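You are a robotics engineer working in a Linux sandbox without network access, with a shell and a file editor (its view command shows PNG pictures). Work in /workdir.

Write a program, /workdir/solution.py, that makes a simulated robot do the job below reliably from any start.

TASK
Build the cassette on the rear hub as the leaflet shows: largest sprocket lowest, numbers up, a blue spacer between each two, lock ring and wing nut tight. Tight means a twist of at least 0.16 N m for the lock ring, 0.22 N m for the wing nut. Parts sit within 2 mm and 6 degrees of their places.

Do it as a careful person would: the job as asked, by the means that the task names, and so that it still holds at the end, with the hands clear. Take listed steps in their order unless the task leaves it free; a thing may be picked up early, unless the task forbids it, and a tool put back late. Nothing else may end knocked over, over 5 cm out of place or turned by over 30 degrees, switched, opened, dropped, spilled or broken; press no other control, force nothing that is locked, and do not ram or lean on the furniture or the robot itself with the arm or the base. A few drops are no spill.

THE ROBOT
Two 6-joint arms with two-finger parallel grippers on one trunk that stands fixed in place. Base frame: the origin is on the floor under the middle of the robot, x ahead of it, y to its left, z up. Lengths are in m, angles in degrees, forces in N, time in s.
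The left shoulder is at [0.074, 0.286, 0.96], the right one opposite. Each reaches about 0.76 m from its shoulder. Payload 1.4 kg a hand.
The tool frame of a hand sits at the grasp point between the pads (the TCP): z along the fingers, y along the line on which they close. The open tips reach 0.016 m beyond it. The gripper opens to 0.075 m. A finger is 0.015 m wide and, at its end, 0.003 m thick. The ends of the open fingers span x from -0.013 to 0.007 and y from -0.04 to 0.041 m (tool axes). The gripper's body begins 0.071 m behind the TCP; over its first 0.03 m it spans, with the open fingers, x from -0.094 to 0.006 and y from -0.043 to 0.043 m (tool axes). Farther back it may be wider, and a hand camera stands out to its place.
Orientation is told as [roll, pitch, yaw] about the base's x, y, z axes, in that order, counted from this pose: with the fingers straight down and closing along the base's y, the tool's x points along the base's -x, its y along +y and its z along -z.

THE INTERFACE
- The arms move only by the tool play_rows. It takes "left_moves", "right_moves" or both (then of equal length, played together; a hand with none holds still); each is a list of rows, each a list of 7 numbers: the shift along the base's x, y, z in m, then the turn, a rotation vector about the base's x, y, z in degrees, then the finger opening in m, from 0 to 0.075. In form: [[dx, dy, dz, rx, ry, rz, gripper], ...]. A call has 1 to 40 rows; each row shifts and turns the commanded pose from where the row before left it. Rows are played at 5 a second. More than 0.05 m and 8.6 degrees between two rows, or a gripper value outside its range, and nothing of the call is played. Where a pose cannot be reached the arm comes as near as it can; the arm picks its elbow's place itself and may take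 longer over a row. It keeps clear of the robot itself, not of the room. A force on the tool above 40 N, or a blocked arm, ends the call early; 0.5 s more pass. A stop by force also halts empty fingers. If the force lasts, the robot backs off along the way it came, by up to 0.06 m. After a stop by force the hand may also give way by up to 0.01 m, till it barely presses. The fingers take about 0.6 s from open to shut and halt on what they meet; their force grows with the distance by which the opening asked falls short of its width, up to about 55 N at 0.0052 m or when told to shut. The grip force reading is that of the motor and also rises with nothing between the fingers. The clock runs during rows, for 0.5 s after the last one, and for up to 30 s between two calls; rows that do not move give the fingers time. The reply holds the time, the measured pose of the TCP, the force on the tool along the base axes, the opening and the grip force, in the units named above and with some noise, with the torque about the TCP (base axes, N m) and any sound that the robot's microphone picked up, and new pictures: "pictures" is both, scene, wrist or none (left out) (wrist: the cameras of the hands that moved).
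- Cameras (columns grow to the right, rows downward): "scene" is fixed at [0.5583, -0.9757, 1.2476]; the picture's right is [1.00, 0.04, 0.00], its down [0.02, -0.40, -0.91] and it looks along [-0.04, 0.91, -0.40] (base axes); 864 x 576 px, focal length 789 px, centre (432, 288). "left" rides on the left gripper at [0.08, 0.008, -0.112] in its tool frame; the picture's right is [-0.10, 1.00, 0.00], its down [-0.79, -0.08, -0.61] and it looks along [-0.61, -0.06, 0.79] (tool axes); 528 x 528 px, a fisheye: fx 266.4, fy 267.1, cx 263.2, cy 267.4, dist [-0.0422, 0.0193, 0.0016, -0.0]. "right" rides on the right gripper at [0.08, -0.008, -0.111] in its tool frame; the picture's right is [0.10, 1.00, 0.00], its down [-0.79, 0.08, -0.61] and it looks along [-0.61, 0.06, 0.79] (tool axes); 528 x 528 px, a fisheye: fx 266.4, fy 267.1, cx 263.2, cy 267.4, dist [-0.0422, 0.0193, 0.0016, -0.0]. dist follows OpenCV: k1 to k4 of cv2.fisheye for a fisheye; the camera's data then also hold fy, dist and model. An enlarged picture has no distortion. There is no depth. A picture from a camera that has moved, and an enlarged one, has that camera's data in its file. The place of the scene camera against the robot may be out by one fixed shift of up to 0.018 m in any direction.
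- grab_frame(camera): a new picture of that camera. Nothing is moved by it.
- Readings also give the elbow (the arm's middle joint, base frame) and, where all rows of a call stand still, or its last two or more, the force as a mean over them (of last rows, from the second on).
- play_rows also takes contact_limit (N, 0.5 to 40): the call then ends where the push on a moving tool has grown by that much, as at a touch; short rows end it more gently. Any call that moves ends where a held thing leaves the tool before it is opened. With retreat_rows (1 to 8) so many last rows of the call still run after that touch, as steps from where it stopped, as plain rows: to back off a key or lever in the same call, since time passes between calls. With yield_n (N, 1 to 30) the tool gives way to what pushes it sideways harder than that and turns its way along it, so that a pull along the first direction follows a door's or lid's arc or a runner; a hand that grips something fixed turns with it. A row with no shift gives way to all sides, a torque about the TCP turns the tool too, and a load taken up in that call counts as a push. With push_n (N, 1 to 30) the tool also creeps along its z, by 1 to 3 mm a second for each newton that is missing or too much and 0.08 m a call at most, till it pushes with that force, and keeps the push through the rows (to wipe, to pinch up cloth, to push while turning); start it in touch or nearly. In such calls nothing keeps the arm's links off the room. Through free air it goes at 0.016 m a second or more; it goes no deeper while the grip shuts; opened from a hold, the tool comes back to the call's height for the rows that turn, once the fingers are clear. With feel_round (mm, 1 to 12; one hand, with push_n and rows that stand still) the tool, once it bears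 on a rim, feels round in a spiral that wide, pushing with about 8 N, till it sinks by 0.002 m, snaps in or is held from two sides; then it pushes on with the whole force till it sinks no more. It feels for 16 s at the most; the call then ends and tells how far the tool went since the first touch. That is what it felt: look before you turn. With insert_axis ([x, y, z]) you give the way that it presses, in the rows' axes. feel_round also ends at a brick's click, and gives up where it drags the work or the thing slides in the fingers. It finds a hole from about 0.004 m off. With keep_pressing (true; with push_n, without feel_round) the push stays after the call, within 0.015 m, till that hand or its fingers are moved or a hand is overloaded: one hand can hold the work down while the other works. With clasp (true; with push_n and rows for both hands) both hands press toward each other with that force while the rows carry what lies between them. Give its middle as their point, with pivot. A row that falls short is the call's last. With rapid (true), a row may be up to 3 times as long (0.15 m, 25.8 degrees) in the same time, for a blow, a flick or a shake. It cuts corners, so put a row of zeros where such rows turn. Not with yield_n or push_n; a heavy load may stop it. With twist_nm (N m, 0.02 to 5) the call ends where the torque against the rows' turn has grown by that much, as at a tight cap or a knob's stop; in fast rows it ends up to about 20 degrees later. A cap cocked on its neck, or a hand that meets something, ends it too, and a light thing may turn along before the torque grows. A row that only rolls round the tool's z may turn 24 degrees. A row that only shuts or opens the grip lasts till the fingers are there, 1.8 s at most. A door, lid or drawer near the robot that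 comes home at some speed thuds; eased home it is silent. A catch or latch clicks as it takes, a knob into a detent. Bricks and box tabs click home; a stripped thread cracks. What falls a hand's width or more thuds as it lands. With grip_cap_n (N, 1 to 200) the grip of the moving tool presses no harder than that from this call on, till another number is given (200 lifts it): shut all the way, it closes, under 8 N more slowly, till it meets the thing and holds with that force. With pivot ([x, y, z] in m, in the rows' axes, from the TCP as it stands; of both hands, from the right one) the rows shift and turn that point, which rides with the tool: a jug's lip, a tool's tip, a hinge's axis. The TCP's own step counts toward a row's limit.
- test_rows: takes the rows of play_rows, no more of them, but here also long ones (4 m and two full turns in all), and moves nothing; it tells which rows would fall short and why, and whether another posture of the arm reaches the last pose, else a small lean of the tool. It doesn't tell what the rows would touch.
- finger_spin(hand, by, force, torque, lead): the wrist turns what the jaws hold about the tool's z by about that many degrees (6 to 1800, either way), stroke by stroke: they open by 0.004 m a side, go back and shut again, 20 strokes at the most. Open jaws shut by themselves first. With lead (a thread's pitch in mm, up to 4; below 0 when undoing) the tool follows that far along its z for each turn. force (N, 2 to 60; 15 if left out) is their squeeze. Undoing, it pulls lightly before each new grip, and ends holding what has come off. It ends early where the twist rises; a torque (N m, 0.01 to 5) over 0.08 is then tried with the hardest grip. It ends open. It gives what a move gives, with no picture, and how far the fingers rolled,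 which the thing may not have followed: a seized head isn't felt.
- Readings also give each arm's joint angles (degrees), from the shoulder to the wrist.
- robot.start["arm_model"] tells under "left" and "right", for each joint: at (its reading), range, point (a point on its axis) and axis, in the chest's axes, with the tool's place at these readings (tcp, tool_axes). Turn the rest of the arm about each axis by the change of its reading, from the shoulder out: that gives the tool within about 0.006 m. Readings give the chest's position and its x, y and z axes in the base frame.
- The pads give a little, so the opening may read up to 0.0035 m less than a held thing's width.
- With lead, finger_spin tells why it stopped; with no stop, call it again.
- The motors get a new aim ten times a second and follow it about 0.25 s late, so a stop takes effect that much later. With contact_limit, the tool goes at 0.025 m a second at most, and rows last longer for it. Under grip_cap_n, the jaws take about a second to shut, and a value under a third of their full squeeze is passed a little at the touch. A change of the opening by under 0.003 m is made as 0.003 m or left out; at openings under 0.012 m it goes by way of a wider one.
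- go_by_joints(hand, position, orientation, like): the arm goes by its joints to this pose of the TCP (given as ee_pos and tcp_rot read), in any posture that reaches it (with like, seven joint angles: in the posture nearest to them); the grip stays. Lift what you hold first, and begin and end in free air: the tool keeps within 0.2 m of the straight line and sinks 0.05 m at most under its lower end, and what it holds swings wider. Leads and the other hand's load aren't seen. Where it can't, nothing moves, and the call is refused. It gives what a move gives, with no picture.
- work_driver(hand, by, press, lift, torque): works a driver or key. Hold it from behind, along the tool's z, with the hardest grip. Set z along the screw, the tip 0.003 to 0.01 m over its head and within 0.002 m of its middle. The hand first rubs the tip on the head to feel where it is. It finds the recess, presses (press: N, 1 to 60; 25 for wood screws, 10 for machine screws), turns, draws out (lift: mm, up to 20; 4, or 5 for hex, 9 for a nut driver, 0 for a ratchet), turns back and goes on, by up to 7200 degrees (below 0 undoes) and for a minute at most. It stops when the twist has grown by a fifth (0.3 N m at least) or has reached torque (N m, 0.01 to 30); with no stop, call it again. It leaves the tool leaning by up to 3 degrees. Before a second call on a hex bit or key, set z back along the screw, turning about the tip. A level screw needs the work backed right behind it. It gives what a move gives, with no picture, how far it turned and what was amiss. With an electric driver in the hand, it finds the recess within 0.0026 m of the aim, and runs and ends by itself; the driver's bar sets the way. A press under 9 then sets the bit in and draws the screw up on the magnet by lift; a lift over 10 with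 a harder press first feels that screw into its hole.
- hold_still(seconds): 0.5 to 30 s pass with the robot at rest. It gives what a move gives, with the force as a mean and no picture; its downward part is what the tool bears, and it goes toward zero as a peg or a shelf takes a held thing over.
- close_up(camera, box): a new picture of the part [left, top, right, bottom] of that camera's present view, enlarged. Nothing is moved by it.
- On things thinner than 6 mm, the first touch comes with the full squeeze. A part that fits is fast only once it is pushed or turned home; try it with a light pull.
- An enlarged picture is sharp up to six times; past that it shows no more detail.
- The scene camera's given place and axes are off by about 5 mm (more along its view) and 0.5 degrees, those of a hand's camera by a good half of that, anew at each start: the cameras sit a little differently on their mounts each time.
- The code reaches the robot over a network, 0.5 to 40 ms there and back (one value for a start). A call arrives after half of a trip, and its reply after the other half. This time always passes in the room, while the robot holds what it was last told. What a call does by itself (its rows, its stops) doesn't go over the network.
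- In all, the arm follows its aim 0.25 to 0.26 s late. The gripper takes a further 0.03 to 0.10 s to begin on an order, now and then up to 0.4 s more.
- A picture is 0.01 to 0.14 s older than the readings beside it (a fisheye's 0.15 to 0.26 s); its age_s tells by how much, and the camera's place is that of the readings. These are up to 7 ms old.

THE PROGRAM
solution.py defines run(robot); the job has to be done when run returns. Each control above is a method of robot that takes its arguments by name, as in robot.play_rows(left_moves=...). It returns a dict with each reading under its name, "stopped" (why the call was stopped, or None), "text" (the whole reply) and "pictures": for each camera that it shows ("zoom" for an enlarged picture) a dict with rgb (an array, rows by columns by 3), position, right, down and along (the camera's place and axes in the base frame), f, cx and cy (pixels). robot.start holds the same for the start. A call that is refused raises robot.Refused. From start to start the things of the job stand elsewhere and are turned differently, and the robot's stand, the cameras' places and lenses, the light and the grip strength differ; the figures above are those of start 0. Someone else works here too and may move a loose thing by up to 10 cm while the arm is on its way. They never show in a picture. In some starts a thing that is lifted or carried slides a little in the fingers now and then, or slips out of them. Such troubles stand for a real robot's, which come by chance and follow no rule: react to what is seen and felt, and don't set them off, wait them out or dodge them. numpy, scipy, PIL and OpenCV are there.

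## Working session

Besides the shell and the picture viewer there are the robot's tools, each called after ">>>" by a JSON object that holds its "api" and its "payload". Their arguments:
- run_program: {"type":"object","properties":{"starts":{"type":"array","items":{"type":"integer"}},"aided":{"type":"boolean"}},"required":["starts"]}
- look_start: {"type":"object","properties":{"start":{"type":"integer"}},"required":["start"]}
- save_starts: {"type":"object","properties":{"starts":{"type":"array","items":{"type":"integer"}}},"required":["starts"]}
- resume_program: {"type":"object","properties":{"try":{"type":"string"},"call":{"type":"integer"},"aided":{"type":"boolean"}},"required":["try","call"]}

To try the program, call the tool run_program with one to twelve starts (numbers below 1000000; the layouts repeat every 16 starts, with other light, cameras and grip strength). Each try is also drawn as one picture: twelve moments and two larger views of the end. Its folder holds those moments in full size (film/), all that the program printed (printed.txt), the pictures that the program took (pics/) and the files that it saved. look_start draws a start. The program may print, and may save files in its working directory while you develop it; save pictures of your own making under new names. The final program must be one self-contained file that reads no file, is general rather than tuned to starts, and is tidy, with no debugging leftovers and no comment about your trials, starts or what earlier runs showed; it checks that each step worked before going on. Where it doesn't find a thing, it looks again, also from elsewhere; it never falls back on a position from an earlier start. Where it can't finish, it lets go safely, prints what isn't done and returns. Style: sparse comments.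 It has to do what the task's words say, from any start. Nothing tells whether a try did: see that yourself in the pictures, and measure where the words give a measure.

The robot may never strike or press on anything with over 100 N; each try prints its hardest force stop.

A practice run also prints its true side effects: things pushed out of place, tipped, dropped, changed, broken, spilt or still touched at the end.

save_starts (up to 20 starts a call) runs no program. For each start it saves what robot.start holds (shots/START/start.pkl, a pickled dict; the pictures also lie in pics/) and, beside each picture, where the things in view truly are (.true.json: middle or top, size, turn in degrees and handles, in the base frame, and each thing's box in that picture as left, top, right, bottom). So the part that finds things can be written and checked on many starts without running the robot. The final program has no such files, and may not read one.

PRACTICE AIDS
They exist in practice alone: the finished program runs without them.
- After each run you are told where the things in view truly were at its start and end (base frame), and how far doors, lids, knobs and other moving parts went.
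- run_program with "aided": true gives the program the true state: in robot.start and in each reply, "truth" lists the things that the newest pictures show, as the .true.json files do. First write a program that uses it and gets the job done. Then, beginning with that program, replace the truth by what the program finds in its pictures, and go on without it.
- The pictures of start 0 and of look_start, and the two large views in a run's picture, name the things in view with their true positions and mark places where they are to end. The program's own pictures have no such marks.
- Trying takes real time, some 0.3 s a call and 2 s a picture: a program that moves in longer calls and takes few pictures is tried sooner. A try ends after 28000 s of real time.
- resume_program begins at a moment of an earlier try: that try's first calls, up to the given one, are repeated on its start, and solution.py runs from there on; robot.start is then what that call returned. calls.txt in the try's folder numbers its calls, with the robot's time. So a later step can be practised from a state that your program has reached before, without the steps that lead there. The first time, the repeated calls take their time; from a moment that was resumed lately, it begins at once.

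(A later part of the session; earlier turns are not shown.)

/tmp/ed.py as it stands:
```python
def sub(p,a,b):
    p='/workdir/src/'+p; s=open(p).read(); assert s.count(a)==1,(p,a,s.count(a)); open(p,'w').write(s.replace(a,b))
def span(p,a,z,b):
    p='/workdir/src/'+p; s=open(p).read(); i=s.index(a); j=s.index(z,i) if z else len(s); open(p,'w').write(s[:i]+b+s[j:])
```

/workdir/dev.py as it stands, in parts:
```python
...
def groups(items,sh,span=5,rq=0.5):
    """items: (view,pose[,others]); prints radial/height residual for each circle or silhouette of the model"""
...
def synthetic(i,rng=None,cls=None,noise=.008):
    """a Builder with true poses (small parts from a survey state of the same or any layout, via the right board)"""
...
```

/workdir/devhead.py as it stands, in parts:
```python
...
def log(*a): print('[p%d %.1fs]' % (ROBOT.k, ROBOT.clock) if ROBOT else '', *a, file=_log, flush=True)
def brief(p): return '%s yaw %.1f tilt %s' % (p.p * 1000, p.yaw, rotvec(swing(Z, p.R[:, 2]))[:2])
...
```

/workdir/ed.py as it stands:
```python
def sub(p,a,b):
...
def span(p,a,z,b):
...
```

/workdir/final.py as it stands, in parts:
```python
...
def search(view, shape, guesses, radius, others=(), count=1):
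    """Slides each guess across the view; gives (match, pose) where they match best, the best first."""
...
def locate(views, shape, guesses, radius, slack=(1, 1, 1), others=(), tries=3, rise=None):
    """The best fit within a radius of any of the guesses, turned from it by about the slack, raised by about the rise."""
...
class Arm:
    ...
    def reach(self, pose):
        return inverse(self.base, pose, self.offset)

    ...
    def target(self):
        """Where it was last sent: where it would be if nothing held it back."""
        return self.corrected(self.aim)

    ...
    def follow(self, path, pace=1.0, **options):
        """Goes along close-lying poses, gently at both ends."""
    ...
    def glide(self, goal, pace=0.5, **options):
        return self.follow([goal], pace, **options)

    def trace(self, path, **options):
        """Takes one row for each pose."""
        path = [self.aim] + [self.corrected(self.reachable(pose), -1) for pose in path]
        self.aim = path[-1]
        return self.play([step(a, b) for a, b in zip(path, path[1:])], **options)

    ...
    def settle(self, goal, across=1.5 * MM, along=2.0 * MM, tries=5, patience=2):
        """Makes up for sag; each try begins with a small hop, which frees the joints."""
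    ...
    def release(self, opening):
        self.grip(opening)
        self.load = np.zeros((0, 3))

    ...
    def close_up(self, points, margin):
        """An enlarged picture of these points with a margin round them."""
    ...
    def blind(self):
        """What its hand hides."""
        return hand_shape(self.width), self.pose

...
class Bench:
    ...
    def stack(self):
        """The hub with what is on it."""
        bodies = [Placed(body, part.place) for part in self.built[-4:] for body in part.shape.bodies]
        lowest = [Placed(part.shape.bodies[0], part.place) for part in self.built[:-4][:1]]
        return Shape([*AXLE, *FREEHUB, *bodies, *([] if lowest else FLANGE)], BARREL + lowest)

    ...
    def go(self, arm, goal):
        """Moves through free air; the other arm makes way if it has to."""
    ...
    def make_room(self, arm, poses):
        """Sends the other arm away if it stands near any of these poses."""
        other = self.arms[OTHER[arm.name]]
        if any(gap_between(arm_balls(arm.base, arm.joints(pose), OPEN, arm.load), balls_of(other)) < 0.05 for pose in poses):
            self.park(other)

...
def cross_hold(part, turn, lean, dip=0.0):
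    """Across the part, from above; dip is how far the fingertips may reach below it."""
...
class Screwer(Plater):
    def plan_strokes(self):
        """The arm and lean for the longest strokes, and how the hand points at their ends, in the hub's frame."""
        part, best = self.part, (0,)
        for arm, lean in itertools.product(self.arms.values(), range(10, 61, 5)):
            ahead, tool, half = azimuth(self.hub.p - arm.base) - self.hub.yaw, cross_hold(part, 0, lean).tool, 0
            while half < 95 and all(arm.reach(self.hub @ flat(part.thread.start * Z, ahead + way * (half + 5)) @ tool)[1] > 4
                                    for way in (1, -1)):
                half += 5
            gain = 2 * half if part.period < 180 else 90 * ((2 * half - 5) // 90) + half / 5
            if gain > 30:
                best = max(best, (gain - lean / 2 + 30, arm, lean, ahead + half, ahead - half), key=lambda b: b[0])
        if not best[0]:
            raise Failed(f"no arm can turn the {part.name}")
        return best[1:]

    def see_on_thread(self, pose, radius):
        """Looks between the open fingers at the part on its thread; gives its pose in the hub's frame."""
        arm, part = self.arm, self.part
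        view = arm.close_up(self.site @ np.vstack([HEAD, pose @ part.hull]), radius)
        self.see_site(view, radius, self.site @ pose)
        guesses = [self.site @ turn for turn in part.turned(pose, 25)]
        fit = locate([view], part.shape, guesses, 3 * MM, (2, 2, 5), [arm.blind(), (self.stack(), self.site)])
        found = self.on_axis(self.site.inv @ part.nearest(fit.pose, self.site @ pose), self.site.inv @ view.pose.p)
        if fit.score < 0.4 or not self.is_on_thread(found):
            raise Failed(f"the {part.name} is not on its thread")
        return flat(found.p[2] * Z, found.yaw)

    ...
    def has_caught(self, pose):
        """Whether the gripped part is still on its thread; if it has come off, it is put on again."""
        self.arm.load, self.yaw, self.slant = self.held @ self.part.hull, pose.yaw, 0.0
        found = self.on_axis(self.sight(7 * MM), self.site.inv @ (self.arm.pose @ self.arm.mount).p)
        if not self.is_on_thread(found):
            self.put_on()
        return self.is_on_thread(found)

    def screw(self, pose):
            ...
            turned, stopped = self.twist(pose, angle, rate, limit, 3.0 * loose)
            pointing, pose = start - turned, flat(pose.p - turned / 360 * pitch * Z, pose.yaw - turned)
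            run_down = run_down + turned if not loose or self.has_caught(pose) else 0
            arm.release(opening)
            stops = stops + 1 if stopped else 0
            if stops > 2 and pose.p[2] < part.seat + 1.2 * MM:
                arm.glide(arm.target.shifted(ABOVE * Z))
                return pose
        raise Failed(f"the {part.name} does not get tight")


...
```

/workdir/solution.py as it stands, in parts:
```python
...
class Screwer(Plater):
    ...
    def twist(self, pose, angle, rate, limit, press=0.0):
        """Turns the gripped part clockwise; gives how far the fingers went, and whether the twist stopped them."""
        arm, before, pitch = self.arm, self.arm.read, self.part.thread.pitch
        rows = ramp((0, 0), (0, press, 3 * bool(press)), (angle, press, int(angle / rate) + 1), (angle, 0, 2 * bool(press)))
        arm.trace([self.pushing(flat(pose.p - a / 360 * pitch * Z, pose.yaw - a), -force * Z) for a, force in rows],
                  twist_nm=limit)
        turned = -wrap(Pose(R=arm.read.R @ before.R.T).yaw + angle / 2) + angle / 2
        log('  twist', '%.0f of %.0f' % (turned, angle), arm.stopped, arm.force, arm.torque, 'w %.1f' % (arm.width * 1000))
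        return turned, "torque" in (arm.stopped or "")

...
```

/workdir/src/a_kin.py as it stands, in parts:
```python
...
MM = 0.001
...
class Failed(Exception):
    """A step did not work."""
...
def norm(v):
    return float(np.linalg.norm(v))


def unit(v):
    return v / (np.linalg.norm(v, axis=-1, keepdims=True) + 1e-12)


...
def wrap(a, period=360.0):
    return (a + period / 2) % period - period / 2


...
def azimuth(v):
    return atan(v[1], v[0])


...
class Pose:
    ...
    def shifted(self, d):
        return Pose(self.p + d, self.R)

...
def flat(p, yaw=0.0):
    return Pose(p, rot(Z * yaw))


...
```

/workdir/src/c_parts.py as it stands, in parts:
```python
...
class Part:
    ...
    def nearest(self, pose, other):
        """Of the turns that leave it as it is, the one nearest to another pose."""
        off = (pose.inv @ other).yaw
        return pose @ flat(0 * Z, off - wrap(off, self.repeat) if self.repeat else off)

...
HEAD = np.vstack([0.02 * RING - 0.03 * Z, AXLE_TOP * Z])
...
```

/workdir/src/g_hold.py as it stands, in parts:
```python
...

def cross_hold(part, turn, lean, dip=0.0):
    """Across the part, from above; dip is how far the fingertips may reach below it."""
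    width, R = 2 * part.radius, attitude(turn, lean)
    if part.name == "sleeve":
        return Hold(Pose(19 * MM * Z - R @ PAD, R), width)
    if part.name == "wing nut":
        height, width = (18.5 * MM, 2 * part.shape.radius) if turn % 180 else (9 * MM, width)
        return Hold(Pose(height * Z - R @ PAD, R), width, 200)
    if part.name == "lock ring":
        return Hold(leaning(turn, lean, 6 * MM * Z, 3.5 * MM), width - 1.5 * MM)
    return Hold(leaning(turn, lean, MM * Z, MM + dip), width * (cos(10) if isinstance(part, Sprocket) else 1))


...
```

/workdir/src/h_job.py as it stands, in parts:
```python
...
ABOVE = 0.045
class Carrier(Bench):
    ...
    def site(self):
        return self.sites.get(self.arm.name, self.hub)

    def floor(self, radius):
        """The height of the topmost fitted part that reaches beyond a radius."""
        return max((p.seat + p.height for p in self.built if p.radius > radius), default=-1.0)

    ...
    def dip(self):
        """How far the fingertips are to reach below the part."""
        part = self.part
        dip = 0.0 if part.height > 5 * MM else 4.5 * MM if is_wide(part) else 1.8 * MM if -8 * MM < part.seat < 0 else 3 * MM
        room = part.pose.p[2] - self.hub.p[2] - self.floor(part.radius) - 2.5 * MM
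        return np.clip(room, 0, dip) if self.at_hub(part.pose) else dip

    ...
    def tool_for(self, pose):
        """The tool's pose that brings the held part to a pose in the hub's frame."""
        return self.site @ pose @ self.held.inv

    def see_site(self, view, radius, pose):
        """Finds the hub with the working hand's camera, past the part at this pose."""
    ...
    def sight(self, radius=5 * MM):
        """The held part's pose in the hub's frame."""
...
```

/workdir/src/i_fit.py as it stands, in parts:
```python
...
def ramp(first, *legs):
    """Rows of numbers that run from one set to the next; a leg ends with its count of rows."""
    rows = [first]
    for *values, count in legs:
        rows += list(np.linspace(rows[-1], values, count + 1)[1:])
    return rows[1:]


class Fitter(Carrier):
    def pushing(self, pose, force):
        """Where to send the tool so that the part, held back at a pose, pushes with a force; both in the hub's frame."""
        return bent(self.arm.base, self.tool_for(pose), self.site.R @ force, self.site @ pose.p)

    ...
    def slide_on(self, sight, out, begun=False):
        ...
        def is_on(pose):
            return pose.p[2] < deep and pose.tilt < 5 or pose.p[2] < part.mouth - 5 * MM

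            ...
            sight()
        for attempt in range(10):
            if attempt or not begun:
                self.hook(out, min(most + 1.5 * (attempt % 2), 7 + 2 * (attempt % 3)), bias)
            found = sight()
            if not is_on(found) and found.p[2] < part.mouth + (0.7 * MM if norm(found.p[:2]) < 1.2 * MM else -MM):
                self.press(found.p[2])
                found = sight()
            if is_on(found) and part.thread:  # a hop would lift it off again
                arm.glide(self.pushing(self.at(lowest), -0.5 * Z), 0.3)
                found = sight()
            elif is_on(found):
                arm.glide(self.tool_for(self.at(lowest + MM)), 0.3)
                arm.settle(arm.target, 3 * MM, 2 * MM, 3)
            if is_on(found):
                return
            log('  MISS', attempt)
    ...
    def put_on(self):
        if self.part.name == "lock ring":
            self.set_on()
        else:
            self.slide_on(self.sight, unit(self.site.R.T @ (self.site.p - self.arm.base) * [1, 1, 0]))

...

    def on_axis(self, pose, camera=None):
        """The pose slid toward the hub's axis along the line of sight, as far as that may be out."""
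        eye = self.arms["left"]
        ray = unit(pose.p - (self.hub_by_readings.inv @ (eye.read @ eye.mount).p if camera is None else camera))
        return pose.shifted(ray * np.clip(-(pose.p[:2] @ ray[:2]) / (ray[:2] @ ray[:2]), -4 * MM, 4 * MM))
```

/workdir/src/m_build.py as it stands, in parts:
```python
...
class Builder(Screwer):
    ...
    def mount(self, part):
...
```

```bash
cd /workdir && cat dev.py | head -70; cat dry.py; sed -n 95,165p src/a_kin.py
```

```text
"""offline helpers"""
import os,glob,json,pickle,sys,time
import numpy as np, cv2
from PIL import Image
_src=''.join(open(f).read() for f in sorted(glob.glob('/workdir/src/[a-x]_*.py')))
exec(compile(_src,'solution_src','exec'))
from mont import mont
np.set_printoptions(precision=2,suppress=True,linewidth=170)
def loadpic(n):
    n=n.replace('.png','')
    c=pickle.load(open(n+'.pkl','rb')) if os.path.exists(n+'.pkl') else json.load(open(n+'.json'))
    c['rgb']=np.array(Image.open(n+'.png').convert('RGB')); return c
def loadview(n):
    c=loadpic(n); return View(c,camera_pose(c))
def overlay(view,items,k=2,gamma=1.0,crop=None):
    im=(255*(view.rgb/255.)**gamma).astype(np.uint8)
    im=cv2.resize(im,None,fx=k,fy=k,interpolation=cv2.INTER_CUBIC); al=[]
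    for it in items:
        shape,pose=it[:2]; others=it[2] if len(it)>2 else ()
        _,px,n,o=shape.edges(view,pose,others); al.append(px)
        for p,oo in zip(px,o):
            cv2.circle(im,tuple(int(round(x*16)) for x in (p+0.5)*k-0.5),12,(255,0,0) if oo else (0,200,0),-1,cv2.LINE_AA,4)
    if crop and len(np.vstack(al)):
        px=np.vstack(al)*k; c=(px.max(0)+px.min(0))/2; h=np.ptp(px,axis=0).max()*0.58+6
        M=np.array([[crop/2/h,0,crop/2-c[0]*crop/2/h],[0,crop/2/h,crop/2-c[1]*crop/2/h]])
        im=cv2.warpAffine(im,M,(crop,crop),flags=cv2.INTER_AREA)
    return im
def truth(i):
    T={}
    for c in ['scene','left','right']:
        for t in json.load(open(f'/workdir/shots/{i}/pics/000_{c}.true.json'))['things']:
            T[(t['name'],tuple(t['centre']))]=t
    return list(T.values())
def groups(items,sh,span=5,rq=0.5):
    """items: (view,pose[,others]); prints radial/height residual for each circle or silhouette of the model"""
    G={}
    for it in items:
        v,pose=it[:2]
        P,px,n,o=sh.edges(v,pose,it[2] if len(it)>2 else ())
        off,st=edge_peaks(cv2.GaussianBlur(v.rgb.astype(np.float32),(0,0),0.8),px,n,span)
        b=(st/(1+(off/(.7*span))**2)**2).argmax(1); r=np.arange(len(P)); m=off[r,b]; s=st[r,b]
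        gr,gz=[((v.project(pose@(P+MM*d))-px)*n).sum(1) for d in (unit(P*[1,1,0]),Z)]
        lv=np.array(sorted({round(x*1000,2) for bb in sh.bodies if hasattr(bb,'low') for x in (bb.low,bb.high)}))
        for p,*row in zip(P*1000,gr,gz,m,s):
            z=round(p[2],2) if len(lv) and abs(lv-p[2]).min()<1e-3 else 999
            G.setdefault((z,round(np.hypot(*p[:2])/rq)*rq),[]).append(row)
    for k in sorted(G):
        A=np.array(G[k]); ok=A[:,3]>.3
        if len(A)<15*len(items)/4 : continue
        if ok.sum()<10: print(k,'n',len(A),'not seen'); continue
        B=A[ok]; w=np.ones(len(B))
        for _ in range(10):
            x=np.linalg.solve((B[:,:2].T*w)@B[:,:2]+np.eye(2)*3,(B[:,:2].T*w)@B[:,2]); e=B[:,2]-B[:,:2]@x; w=1/(1+(e/.8)**2)**2
        print(k,'n',len(A),'seen %.2f'%(np.sum(abs(e)<1)/len(A)),'dr %.2f dz %.2f'%tuple(x))
class Up(pickle.Unpickler):
    def persistent_load(self,k): return globals()[k[1]] if k[0]=='cls' else k[1]
def records(run):
    u=Up(open(run+'/rec.pkl','rb')); out=[]
    while True:
        try: out.append(u.load())
        except (EOFError,pickle.UnpicklingError): return out
def fat(run,d):
    v=View.__new__(View); v.__dict__.update(d); v.rgb=np.array(Image.open(picfiles(run)[d["rgb"]-1]).convert('RGB')); v.smooth=cv2.GaussianBlur(v.rgb.astype(np.float32),(0,0),.8); return v
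def brief(p): return '%s yaw %.1f tilt %s'%(p.p*1000,p.yaw,rotvec(swing(Z,p.R[:,2]))[:2])
def picfiles(run): return sorted((f for f in glob.glob(run+'/pics/*_zoom.png') if not os.path.basename(f).startswith('000_')),key=lambda f:int(os.path.basename(f).split('_')[0]))
def cells014(st):
    run=f'runs/014_start{st}'; R=records(run); out=[]
    for f in picfiles(run):
        c=json.load(open(f[:-3]+'json'))
        for r in R:
"""dry run of the logic with a perfect arm and vision that returns its guess"""
import dev, sys, pickle, traceback
from dev import *
class Fake:
    class Refused(Exception): pass
    def __init__(s,b):
        s.b=b; s.pose={h:a.read for h,a in b.arms.items()}; s.w={h:.075 for h in HANDS}; s.t=0; s.tw=0; s.short={}; s.n=0
    def reply(s,stopped=None):
        d=dict(stopped=stopped,text='')
        for h in HANDS:
            m=s.pose[h].R@DOWN
            d.update({h+'_tcp_rot':[atan(m[2,1],m[2,2]),-np.degrees(np.arcsin(np.clip(m[2,0],-1,1))),atan(m[1,0],m[0,0])],h+'_ee_pos':s.pose[h].p,h+'_width':s.w[h],h+'_wrist_force':[0]*3,h+'_wrist_torque':[0]*3})
        return d
    def play_rows(s,left_moves=None,right_moves=None,**k):
        h,rows=('left',left_moves) if left_moves else ('right',right_moves); assert 1<=len(rows)<=40; s.n+=1
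        for r in np.array(rows):
            if norm(r[:3])>.05 or norm(r[3:6])>8.6: print('REFUSED',r); raise s.Refused('row too long')
            s.pose[h]=Pose(s.pose[h].p+r[:3],rot(r[3:6])@s.pose[h].R); s.t+=.2
            if inverse(s.b.arms[h].base,s.pose[h])[1]<-1: s.note(h)
        s.t+=.5; s.w[h]=r[6] or s.b.hold.width-.0015
        if 'twist_nm' in k:
            s.tw+=1
            if s.b.site.inv@s.pose[h]@s.b.hold.tool.inv@np.zeros(3)@Z<s.b.part.seat+.0003: return s.reply('torque')
        return s.reply()
    def note(s,h):
        q,sp=inverse(s.b.arms[h].base,s.pose[h]); key=(s.b.part.name[:5],'<'.join(f.name for f in traceback.extract_stack()[::-1][3:6]),'j%d'%np.minimum(q-LOW,HIGH-q).argmin())
        s.short[key]=min(s.short.get(key,0),round(sp))
    def close_up(s,camera,box):
        a=s.b.arms[camera]; c=s.pose[camera]@a.given_mount
        return dict(pictures=dict(zoom=dict(rgb=np.zeros((32,32,3),np.uint8),position=c.p,right=c.R[:,0],down=c.R[:,1],along=c.R[:,2],f=900,cx=16,cy=16)))
class F:
    def __init__(s,p): s.pose,s.score=p,.9
dev.locate=lambda views,shape,guesses,*a,**k: F(guesses[len(guesses)//2] if len(guesses)<40 else guesses[0])
dev.Sprocket.find=lambda s,views,guesses,*a,**k: dev.locate(views,None,guesses)
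dev.Part.has_colour=lambda *a:True
msgs=[]
dev.log=lambda *a: msgs.append(' '.join(map(str,a))) if a[0] in('STROKES','TROUBLE','  MISS','NOT ON HUB') or 'STRAY' in a[0] else None
def make(i,rng=None):
    b=synthetic(i,rng); r=Fake(b)
    for a in b.arms.values(): a.robot=r
    b.go(b.arms['left'],b.choose_post(b.hub.p)); b.post,b.hub_by_readings=b.arms['left'].aim,b.hub
    return b,r
if __name__=='__main__':
  for i in map(int,sys.argv[1:]):
    b,r=make(i); msgs.clear()
    try:
        for p in b.parts: b.mount(p)
        b.stand_back()
    except Exception: traceback.print_exc(limit=-3)
    print(i,len(b.built),'t %.0f calls %d '%(r.t,r.n),r.short,sorted(m for m in set(msgs) if 'MISS' not in m)[:5])
    def yaw(self):
        return azimuth(swing(self.R[:, 2], Z) @ self.R[:, 0])

    @property
    def tilt(self):
        return atan(norm(self.R[:2, 2]), self.R[2, 2])

    def shifted(self, d):
        return Pose(self.p + d, self.R)

    def turned(self, v, about=None):
        m = rot(v)
        about = self.p if about is None else about
        return Pose(about + m @ (self.p - about), m @ self.R)


def flat(p, yaw=0.0):
    return Pose(p, rot(Z * yaw))


RING = heading(np.arange(0, 360, 45))
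DOWN = np.diag([-1.0, 1.0, -1.0])


def attitude(bearing, lean, roll=0.0):
    """Tool axes: fingers leaning forward from straight down, toward a bearing."""
    return rot(Z * bearing) @ rot(-Y * lean) @ DOWN @ rot(Z * roll)


# ---------------------------------------------------------------- the arm's joints

UPPER, FORE, FORE_RISE, LINK, SHOULDER_OUT = 0.264, 0.2523, 13.76, 0.074, 0.02
WRIST = np.array([-0.044, 0.0, -0.1663])
LOW = np.array([-140.0, -88, 14, -88, -80, -118])
HIGH = np.array([140.0, 118, 175, 88, 80, 118])
STIFFNESS = np.array([80.0, 80, 80, 30, 12, 12])


def forward(base, q):
    """TCP pose, and the shoulder, elbow and two wrist points."""
    out, fore, pitch = heading(q[0]), FORE_RISE + 90 - q[1] - q[2], q[1] + q[2] + q[3] - 90
    shoulder = base + SHOULDER_OUT * out
    elbow = shoulder + UPPER * (sin(q[1]) * out + cos(q[1]) * Z)
    bend = elbow + FORE * (cos(fore) * out + sin(fore) * Z)
    wrist = bend + LINK * (cos(pitch) * out - sin(pitch) * Z)
    R = attitude(q[0], 90 - pitch) @ rot(-X * q[4]) @ rot(Z * q[5])
    return Pose(wrist - R @ WRIST, R), np.array([shoulder, elbow, bend, wrist])


def inverse(base, pose, offset=0.0):
    """Joint angles for a TCP pose, and how many degrees they have to spare if they read less by an offset."""
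    w = pose @ WRIST - base
    bearing = azimuth(w)
    out, along = heading(bearing), pose.R[:, 2]
    pitch = atan(-along[2], along @ out)
    r = norm(w[:2]) - SHOULDER_OUT - LINK * cos(pitch)
    h = w[2] + LINK * sin(pitch)
    c = (r * r + h * h - UPPER ** 2 - FORE ** 2) / (2 * UPPER * FORE)
    knee = np.degrees(np.arccos(np.clip(c, -1, 1)))
    lift = atan(r, h) - atan(FORE * sin(knee), UPPER + FORE * cos(knee))
    m = attitude(bearing, 90 - pitch).T @ pose.R
    q = np.array([bearing, lift, knee + FORE_RISE, pitch - lift - knee - FORE_RISE + 90,
                  atan(m[1, 2], m[2, 2]), atan(-m[0, 1], m[0, 0])])
    return q, min((q - offset - LOW).min(), (HIGH - q + offset).min(), (knee - 20) / 2 - 200 * max(0, c - 1))


def bent(base, pose, force, at):
    """Where to send the TCP so that, held at this pose, it exerts this force at a point."""
    q, at = inverse(base, pose)[0], pose.inv @ at
    levers = np.array([forward(base, q + d)[0] @ at - forward(base, q - d)[0] @ at for d in np.eye(6)]) / np.radians(2)
    return forward(base, q + np.degrees(levers @ force / STIFFNESS))[0]
```

```bash
cd /workdir && cp -r src old/src_049 && cat > src/k_screw.py <<'E'


# ---------------------------------------------------------------- threads

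Sweep = collections.namedtuple("Sweep", "arm lean middle half")
SLIP, SURPLUS = 24.0, 0.14


def is_winged(part):
    return part.period == 180


class Screwer(Plater):
    """Poses and turns are in the hub's frame. A grip on the nut's body slips a while before it meets the wings."""

    sweep = None

    def sweeps(self):
        """For each arm and lean, how far to either side the hand can point while it holds the part."""
        part, found = self.part, []
        for arm, lean in itertools.product(self.arms.values(), range(10, 61, 5)):
            middle, tool, half = azimuth(self.hub.p - arm.base) - self.hub.yaw, cross_hold(part, 0, lean).tool, 0
            while half < 95 and all(arm.reach(self.hub @ flat(part.thread.start * Z, middle + way * (half + 5)) @ tool)[1] > 4
                                    for way in (1, -1)):
                half += 5
            found += [Sweep(arm, lean, middle, half)] if half >= 20 else []
        if not found:
            raise Failed(f"no arm can turn the {part.name}")
        return found

    def plan_running(self, pose):
        """The sweep for the longest strokes, and the turn in which the hand takes the part."""
        def gain(sweep):
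            stroke = 90 * ((2 * sweep.half - 5) // 90) + sweep.half / 5 if is_winged(self.part) else 2 * sweep.half
            return stroke - sweep.lean / 2 - 3 * max(sweep.lean - 45, 0)

        sweep = max(self.sweeps(), key=gain)
        first = sweep.middle + sweep.half
        return sweep, first - (first - pose.yaw) % 90 * is_winged(self.part)

    def plan_tightening(self, pose):
        """The sweep and turn for a short stroke with a firm hold."""
        def gain(sweep, turn, slips):
            room = min(turn - SLIP * slips - sweep.middle + sweep.half, 30)
            return room - 6 * slips - sweep.lean / 5 - 4 * (sweep != self.sweep) - 4 * (sweep.arm is not self.arm)

        choices = [(sweep, sweep.middle + 15, False) for sweep in self.sweeps()]
        if is_winged(self.part):
            choices = [(sweep, sweep.middle + wrap(pose.yaw + grip - sweep.middle, 180), grip == 0)
                       for sweep, _, _ in choices for grip in (0, 90)]
        return max(choices, key=lambda c: gain(*c) - 10 * max(c[1] - c[0].middle - c[0].half + 3, 0))[:2]

    def see_on_thread(self, pose, radius=5 * MM):
        """Looks between the open fingers at the part on its thread; gives its pose."""
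        arm, part = self.arm, self.part
        view = arm.close_up(self.site @ np.vstack([HEAD, pose @ part.hull]), radius)
        self.see_site(view, radius, self.site @ pose)
        guesses = [self.site @ turn for turn in part.turned(pose, 28)]
        fit = locate([view], part.shape, guesses, 3 * MM, (2, 2, 5), [arm.blind(), (self.stack(), self.site)])
        found = self.on_axis(self.site.inv @ part.nearest(fit.pose, self.site @ pose), arm)
        log('  thread', '%.2f' % fit.score, brief(found))
        if fit.score < 0.4 or not self.is_on_thread(found):
            raise Failed(f"the {part.name} is not on its thread")
        return flat(found.p[2] * Z, found.yaw if is_winged(part) else pose.yaw)

    def is_on_thread(self, pose):
        return norm(pose.p[:2]) < 1.8 * MM and pose.tilt < 5 and pose.p[2] < self.part.thread.start + 1.2 * MM

    def come_round(self, pose, sweep, turn):
        """Brings the open fingers round the part, pointing in a turn; gives its pose as seen from there."""
        part, arm = self.part, sweep.arm
        pose = pose if is_winged(part) else flat(pose.p, turn)
        grip = int(round(turn - pose.yaw)) % 360
        self.hold = cross_hold(part, grip, sweep.lean)
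        self.held, self.hold.opening = self.hold.tool.inv, 2 * part.shape.radius + 0.024

        def tools(first, last, count):
            return [self.tool_for(flat(pose.p, t - grip)) for t in np.linspace(first, last, count)]

        if sweep == self.sweep:
            pointing = wrap(azimuth(self.site.R.T @ arm.target.R[:, 1]) - 90 - sweep.middle)
            arm.follow(tools(sweep.middle + pointing, turn, 12))
        else:
            log('STROKES', arm.name, sweep.lean, 2 * sweep.half)
            self.lift_off()
            self.arm, self.sweep, self.loose = arm, sweep, [self.hub @ pose @ part.hull]
            arm.grip(self.hold.opening)
            self.make_room(arm, tools(sweep.middle - sweep.half, sweep.middle + sweep.half, 5))
            self.go(arm, self.tool_for(pose).shifted(0.03 * Z))
            self.loose = []
            pose = self.see_on_thread(pose, 0.012 if arm.name in self.sites else 0.03)
            arm.glide(self.tool_for(pose))
        return self.see_on_thread(pose)

    def lift_off(self):
        if self.sweep:
            self.arm.glide(self.arm.target.shifted(ABOVE * Z))

    def run_down(self, pose, angle, press):
        """Takes the part and turns it clockwise; tells whether the twist stopped it."""
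        arm, pitch = self.arm, self.part.thread.pitch
        rows = ramp((0, 0), (0, press, 3 * bool(press)), (angle, press, int(angle / 7) + 1), (angle, 0, 2 * bool(press)))
        arm.grip(0, 22)
        arm.trace([self.pushing(flat(pose.p - a / 360 * pitch * Z, pose.yaw - a), -force * Z) for a, force in rows],
                  twist_nm=0.15)
        return "torque" in (arm.stopped or "")

    def tighten(self, pose, angle):
        """Takes the part and turns it in small steps till it is tight; gives the twist, less the joints' friction."""
        arm = self.arm

        def twist_at(turn):
            arm.trace([self.tool_for(flat(pose.p, pose.yaw - turn))])
            log('   step', '%.0f %.1f' % (turn, wrap(pose.yaw - (self.site.inv @ arm.pose @ self.held).yaw)), arm.force, arm.torque, '%.2f' % (arm.torque + np.cross(arm.pose.p - self.site @ pose.p, arm.force))[2], 'w %.1f' % (arm.width * 1000))
            return (arm.torque + np.cross(arm.pose.p - self.site @ pose.p, arm.force))[2]

        friction, twists = max(0, *map(twist_at, (-6, -4, -2, 0))), [0, 0]
        arm.grip(0, 50)
        for turn in np.arange(2, angle, 2):
            twists.append(twist_at(turn) - friction)
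            if min(twists[-2:]) > self.part.thread.tight + SURPLUS:
                break
        return min(twists[-2:])

    def has_caught(self, pose):
        """Whether the gripped part is still on its thread; if it has come off, it is put on again."""
        self.arm.load, self.yaw, self.slant = self.held @ self.part.hull, pose.yaw, 0.0
        found = self.on_axis(self.sight(7 * MM), self.arm)
        log('  CAUGHT', self.is_on_thread(found), brief(found))
        if not self.is_on_thread(found):
            self.put_on()
        return self.is_on_thread(found)

    def screw(self, pose):
        """Runs the part down its thread stroke by stroke and tightens it; gives its pose."""
        part, (start, pitch, tight) = self.part, self.part.thread
        self.sweep, snug, engaged = None, False, 0
        for _ in range(60):
            loose = engaged < 200 and pose.p[2] > start - 1.8 * MM
            snug, twist = snug and not loose, 0
            sweep, turn = self.plan_tightening(pose) if snug else self.plan_running(pose)
            expected, pose = pose, self.come_round(pose, sweep, turn)
            if is_winged(part) and abs(wrap(pose.yaw - expected.yaw)) > 10:  # it has stayed behind the fingers
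                snug = True
                continue
            arm, angle = self.arm, turn - sweep.middle + sweep.half
            arm.settle(self.tool_for(pose), 1.3 * MM, 1.8 * MM, 3)
            before = arm.read
            if snug:
                twist = self.tighten(pose, min(angle, 56))
                snug = twist > 0.08
            else:
                snug = self.run_down(pose, angle, 3.0 * loose)
            turned = angle / 2 - wrap(Pose(R=arm.read.R @ before.R.T).yaw + angle / 2)
            log('  twist', '%.0f of %.0f' % (turned, angle), snug, '%.2f' % twist, arm.force, arm.torque, 'w %.1f' % (arm.width * 1000))
            pose = flat(pose.p - turned / 360 * pitch * Z, pose.yaw - turned)
            engaged = engaged + turned if not loose or self.has_caught(pose) else 0
            arm.release(self.hold.opening)
            pose = self.see_on_thread(pose) if snug else pose
            if twist > tight + SURPLUS / 2 and pose.p[2] < part.seat + 1.2 * MM:
                self.lift_off()
                return pose
        raise Failed(f"the {part.name} does not get tight")
E
python3 - <<'E'
exec(open('/workdir/ed.py').read())
sub('src/i_fit.py','''    def on_axis(self, pose, camera=None):
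        """The pose slid toward the hub's axis along the line of sight, as far as that may be out."""
        eye = self.arms["left"]
        ray = unit(pose.p - (self.hub_by_readings.inv @ (eye.read @ eye.mount).p if camera is None else camera))
        return pose.shifted(ray * np.clip(-(pose.p[:2] @ ray[:2]) / (ray[:2] @ ray[:2]), -4 * MM, 4 * MM))
''','''    def on_axis(self, pose, arm=None):
        """The pose slid toward the hub's axis along the line of sight from the post or an arm, as far as that may be out."""
        eye, hub, doubt = (arm, self.site, 9 * MM) if arm else (self.arms["left"], self.hub, 4 * MM)
        ray = unit(pose.p - hub.inv @ eye.pose @ eye.mount.p)
        return pose.shifted(ray * np.clip(-(pose.p[:2] @ ray[:2]) / (ray[:2] @ ray[:2]), -doubt, doubt))
''')
E
grep -n "on_axis\|period == 180\|period < 180" src/*.py; sed -n 70,95p src/a_kin.py
```

```text
src/g_hold.py:101:        turns = (90, 270) if part.period == 180 else range(0, 360, 10)
src/h_job.py:45:        leans = range(64, 93, 4) if pose.tilt > 60 else range(28 if is_wide(part) or part.period == 180 else 16, 77, 4)
src/i_fit.py:114:    def on_axis(self, pose, camera=None):
src/j_wide.py:52:        return pose.p[2] < -2.3 * MM and pose.tilt < 14 and norm(self.on_axis(pose).p[:2]) < 1.5 * MM
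src/k_screw.py:10:    return part.period == 180
src/k_screw.py:60:        found = self.on_axis(self.site.inv @ part.nearest(fit.pose, self.site @ pose), arm)
src/k_screw.py:128:        found = self.on_axis(self.sight(7 * MM), self.arm)
src/m_build.py:50:            if found and self.on_axis(found).p[2] > self.part.seat - 2 * MM:
src/m_build.py:69:        centred = self.on_axis(found)
    angle = atan(norm(v), (np.trace(m) - 1) / 2)
    return unit(v) * angle if angle < 170 else np.degrees(cv2.Rodrigues(m)[0].ravel())


def swing(a, b):
    """The shortest turn that brings direction a to direction b."""
    c = np.cross(a, b)
    return rot(unit(c) * atan(norm(c), a @ b))


class Pose:
    def __init__(self, p=(0.0, 0.0, 0.0), R=None):
        self.p = np.array(p, float)
        self.R = np.eye(3) if R is None else np.array(R, float)

    def __matmul__(self, other):
        if isinstance(other, Pose):
            return Pose(self.p + self.R @ other.p, self.R @ other.R)
        return np.asarray(other) @ self.R.T + self.p

    @property
    def inv(self):
        return Pose(-self.R.T @ self.p, self.R.T)

    @property
    def yaw(self):Traceback (most recent call last):
  File "<stdin>", line 2, in <module>
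  File "<string>", line 2, in sub
FileNotFoundError: [Errno 2] No such file or directory: '/workdir/src/src/i_fit.py'
```

```bash
cd /workdir && python3 - <<'E'
import re,glob,collections
import numpy as np
D=collections.defaultdict(list)
for d in sorted(glob.glob('runs/04[3-9]_*')):
    L=open(d+'/log.txt').read().split('\n'); lean=0
    for i,l in enumerate(L):
        m=re.search(r'SEAT (lock|wing)',l)
        if m: nm=m.group(1)
        m=re.search(r'STROKES \w+ (\d+)',l)
        if m: lean=int(m.group(1))
        m=re.search(r'(thread|CAUGHT) \S+ \[\s*(\S+)\s+(\S+)\s+(\S+?)\s*\] yaw \S+ tilt \[\s*(\S+)\s+(\S+?)\s*\]',l)
        if m:
            v=list(map(float,m.groups()[1:])); D[nm,m.group(1),lean>25].append((round(float(np.hypot(*v[:2])),1),v[2],round(float(np.hypot(*v[3:]))),d[-3:]))
for k in sorted(D): print(k,len(D[k]),sorted(D[k])[::-1][:7])
E
```

```text
('lock', 'CAUGHT', False) 16 [(0.2, 5.06, 0, '471'), (0.2, 4.95, 0, '466'), (0.2, 4.46, 0, '471'), (0.2, 4.36, 0, '466'), (0.1, 5.14, 1, '473'), (0.1, 4.9, 0, '434'), (0.1, 4.39, 0, '469')]
('lock', 'CAUGHT', True) 11 [(6.4, 5.84, 2, '476'), (4.4, 5.7, 0, '476'), (2.1, 4.25, 1, '476'), (1.2, 4.48, 1, '476'), (0.2, 4.32, 0, '476'), (0.1, 5.16, 0, '478'), (0.1, 5.13, 0, '464')]
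('lock', 'thread', False) 172 [(0.5, 4.97, 0, '434'), (0.3, 5.23, 0, '471'), (0.2, 5.6, 0, '471'), (0.2, 5.59, 1, '466'), (0.2, 5.59, 0, '423'), (0.2, 5.08, 0, '466'), (0.2, 5.05, 0, '471')]
('lock', 'thread', True) 91 [(1.3, 1.56, 1, '476'), (0.7, 4.56, 0, '476'), (0.5, 1.58, 1, '417'), (0.4, 4.81, 0, '476'), (0.4, 1.33, 0, '464'), (0.3, 5.13, 0, '476'), (0.3, 4.86, 0, '416')]
('wing', 'CAUGHT', False) 24 [(0.7, 24.09, 1, '469'), (0.6, 24.38, 2, '466'), (0.6, 23.78, 2, '466'), (0.6, 23.58, 2, '469'), (0.4, 24.97, 2, '471'), (0.4, 24.41, 1, '471'), (0.4, 24.14, 1, '473')]
('wing', 'CAUGHT', True) 13 [(1.1, 23.9, 2, '464'), (0.7, 24.25, 2, '432'), (0.4, 24.38, 1, '478'), (0.4, 24.28, 1, '478'), (0.4, 23.93, 1, '478'), (0.3, 23.87, 3, '432'), (0.1, 24.87, 0, '448')]
('wing', 'thread', False) 272 [(3.4, 23.88, 1, '429'), (1.0, 26.7, 0, '440'), (0.8, 25.2, 1, '469'), (0.8, 25.04, 1, '469'), (0.7, 24.53, 2, '469'), (0.7, 24.03, 1, '469'), (0.7, 23.57, 1, '469')]
('wing', 'thread', True) 141 [(1.3, 22.66, 1, '478'), (0.8, 24.92, 1, '417'), (0.6, 19.07, 1, '464'), (0.6, 19.06, 1, '464'), (0.6, 18.96, 0, '464'), (0.5, 24.57, 1, '464'), (0.5, 23.6, 0, '464')]
```

```bash
cd /workdir && cat ed.py; python3 - <<'E'
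exec(open('/workdir/ed.py').read())
span('i_fit.py','    def on_axis(self, pose, camera=None):','        return pose.shifted(ray * np.clip(','''    def on_axis(self, pose, arm=None):
        """The pose slid toward the hub's axis along the line of sight from the post or an arm, as far as that may be out."""
        eye, hub = (arm, self.site) if arm else (self.arms["left"], self.hub)
        ray = unit(pose.p - hub.inv @ eye.pose @ eye.mount.p)
''')
sub('k_screw.py','''

def is_winged(part):
    return part.period == 180
''','')
sub('g_hold.py','''def cross_hold(''','''def is_winged(part):
    return part.period == 180


def cross_hold(''')
sub('g_hold.py','if part.period == 180 else','if is_winged(part) else')
sub('g_hold.py','if part.name == "wing nut":','if is_winged(part):')
sub('h_job.py','or part.period == 180','or is_winged(part)')
sub('k_screw.py','if not loose or self.has_caught(pose) else 0','if not (loose and is_winged(part)) or self.has_caught(pose) else 0')
sub('k_screw.py','Whether the gripped part is still','Whether the gripped nut is still')
sub('i_fit.py','''            if is_on(found) and part.thread:  # a hop would lift it off again''','''            if is_on(found) and lowest > part.mouth - 8 * MM:  # a hop would lift it off again''')
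E
sed -n 108,120p src/i_fit.py; python3 - <<'E'
from dev import *
b=synthetic(0)
for k,p in enumerate(b.parts):
    b.built=b.parts[:k]; b.part=p
    print(k,p.name,'seat %.1f floor %.1f dip %.1f'%(p.seat*1e3,b.floor(p.radius+MM)*1e3,b.dip()*1e3))
E
```

```text
def sub(p,a,b):
    p='/workdir/src/'+p+('' if p.endswith('.py') else '.py'); s=open(p).read(); assert s.count(a)==1,(p,a,s.count(a)); open(p,'w').write(s.replace(a,b))
def span(p,a,z,b):
    p='/workdir/src/'+p+('' if p.endswith('.py') else '.py'); s=open(p).read(); i=s.index(a); j=s.index(z,i) if z else len(s); open(p,'w').write(s[:i]+b+s[j:])
            other.pose = part.nearest(other.pose, guesses[0])
            fit = other if turned or other.score > fit.score + 0.06 else fit
        under = locate([view], stack, [hub], 4 * MM, (0.01, 0.01, 0.3), [*hands, (part.shape, fit.pose)], rise=0.002 * MM)
        log('  eye', '%.2f %.2f' % (fit.score, under.score), brief(under.pose.inv @ fit.pose), 'hub', (hub.inv @ under.pose).p * 1000, arm.force)
        return under.pose.inv @ fit.pose if fit.score > GOOD and part.has_colour(view, fit.pose) else None

    def on_axis(self, pose, arm=None):
        """The pose slid toward the hub's axis along the line of sight from the post or an arm, as far as that may be out."""
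        eye, hub = (arm, self.site) if arm else (self.arms["left"], self.hub)
        ray = unit(pose.p - hub.inv @ eye.pose @ eye.mount.p)
        return pose.shifted(ray * np.clip(-(pose.p[:2] @ ray[:2]) / (ray[:2] @ ray[:2]), -4 * MM, 4 * MM))
0 spoke guard seat -38.0 floor -1000.0 dip 4.5
1 32-tooth sprocket seat -36.0 floor -36.0 dip 4.5
2 spacer seat -34.2 floor -34.2 dip 3.0
3 28-tooth sprocket seat -31.3 floor -34.2 dip 4.5
4 spacer seat -29.5 floor -29.5 dip 3.0
5 24-tooth sprocket seat -26.5 floor -29.5 dip 4.5
6 spacer seat -24.8 floor -24.7 dip 3.0
7 21-tooth sprocket seat -21.8 floor -24.7 dip 4.5
8 spacer seat -20.0 floor -20.0 dip 3.0
9 18-tooth sprocket seat -17.1 floor -20.0 dip 4.5
10 spacer seat -15.3 floor -15.3 dip 3.0
11 16-tooth sprocket seat -12.3 floor -15.3 dip 3.0
12 spacer seat -10.6 floor -10.5 dip 3.0
13 14-tooth sprocket seat -7.6 floor -10.5 dip 1.8
14 spacer seat -5.8 floor -5.8 dip 1.8
15 12-tooth sprocket seat -2.9 floor -5.8 dip 1.8
16 lock ring seat 1.3 floor -1.1 dip 0.0
17 sleeve seat -8.5 floor 10.2 dip 0.0
18 washer seat 17.0 floor 10.2 dip 3.0
19 wing nut seat 19.0 floor 19.0 dip 0.0
```

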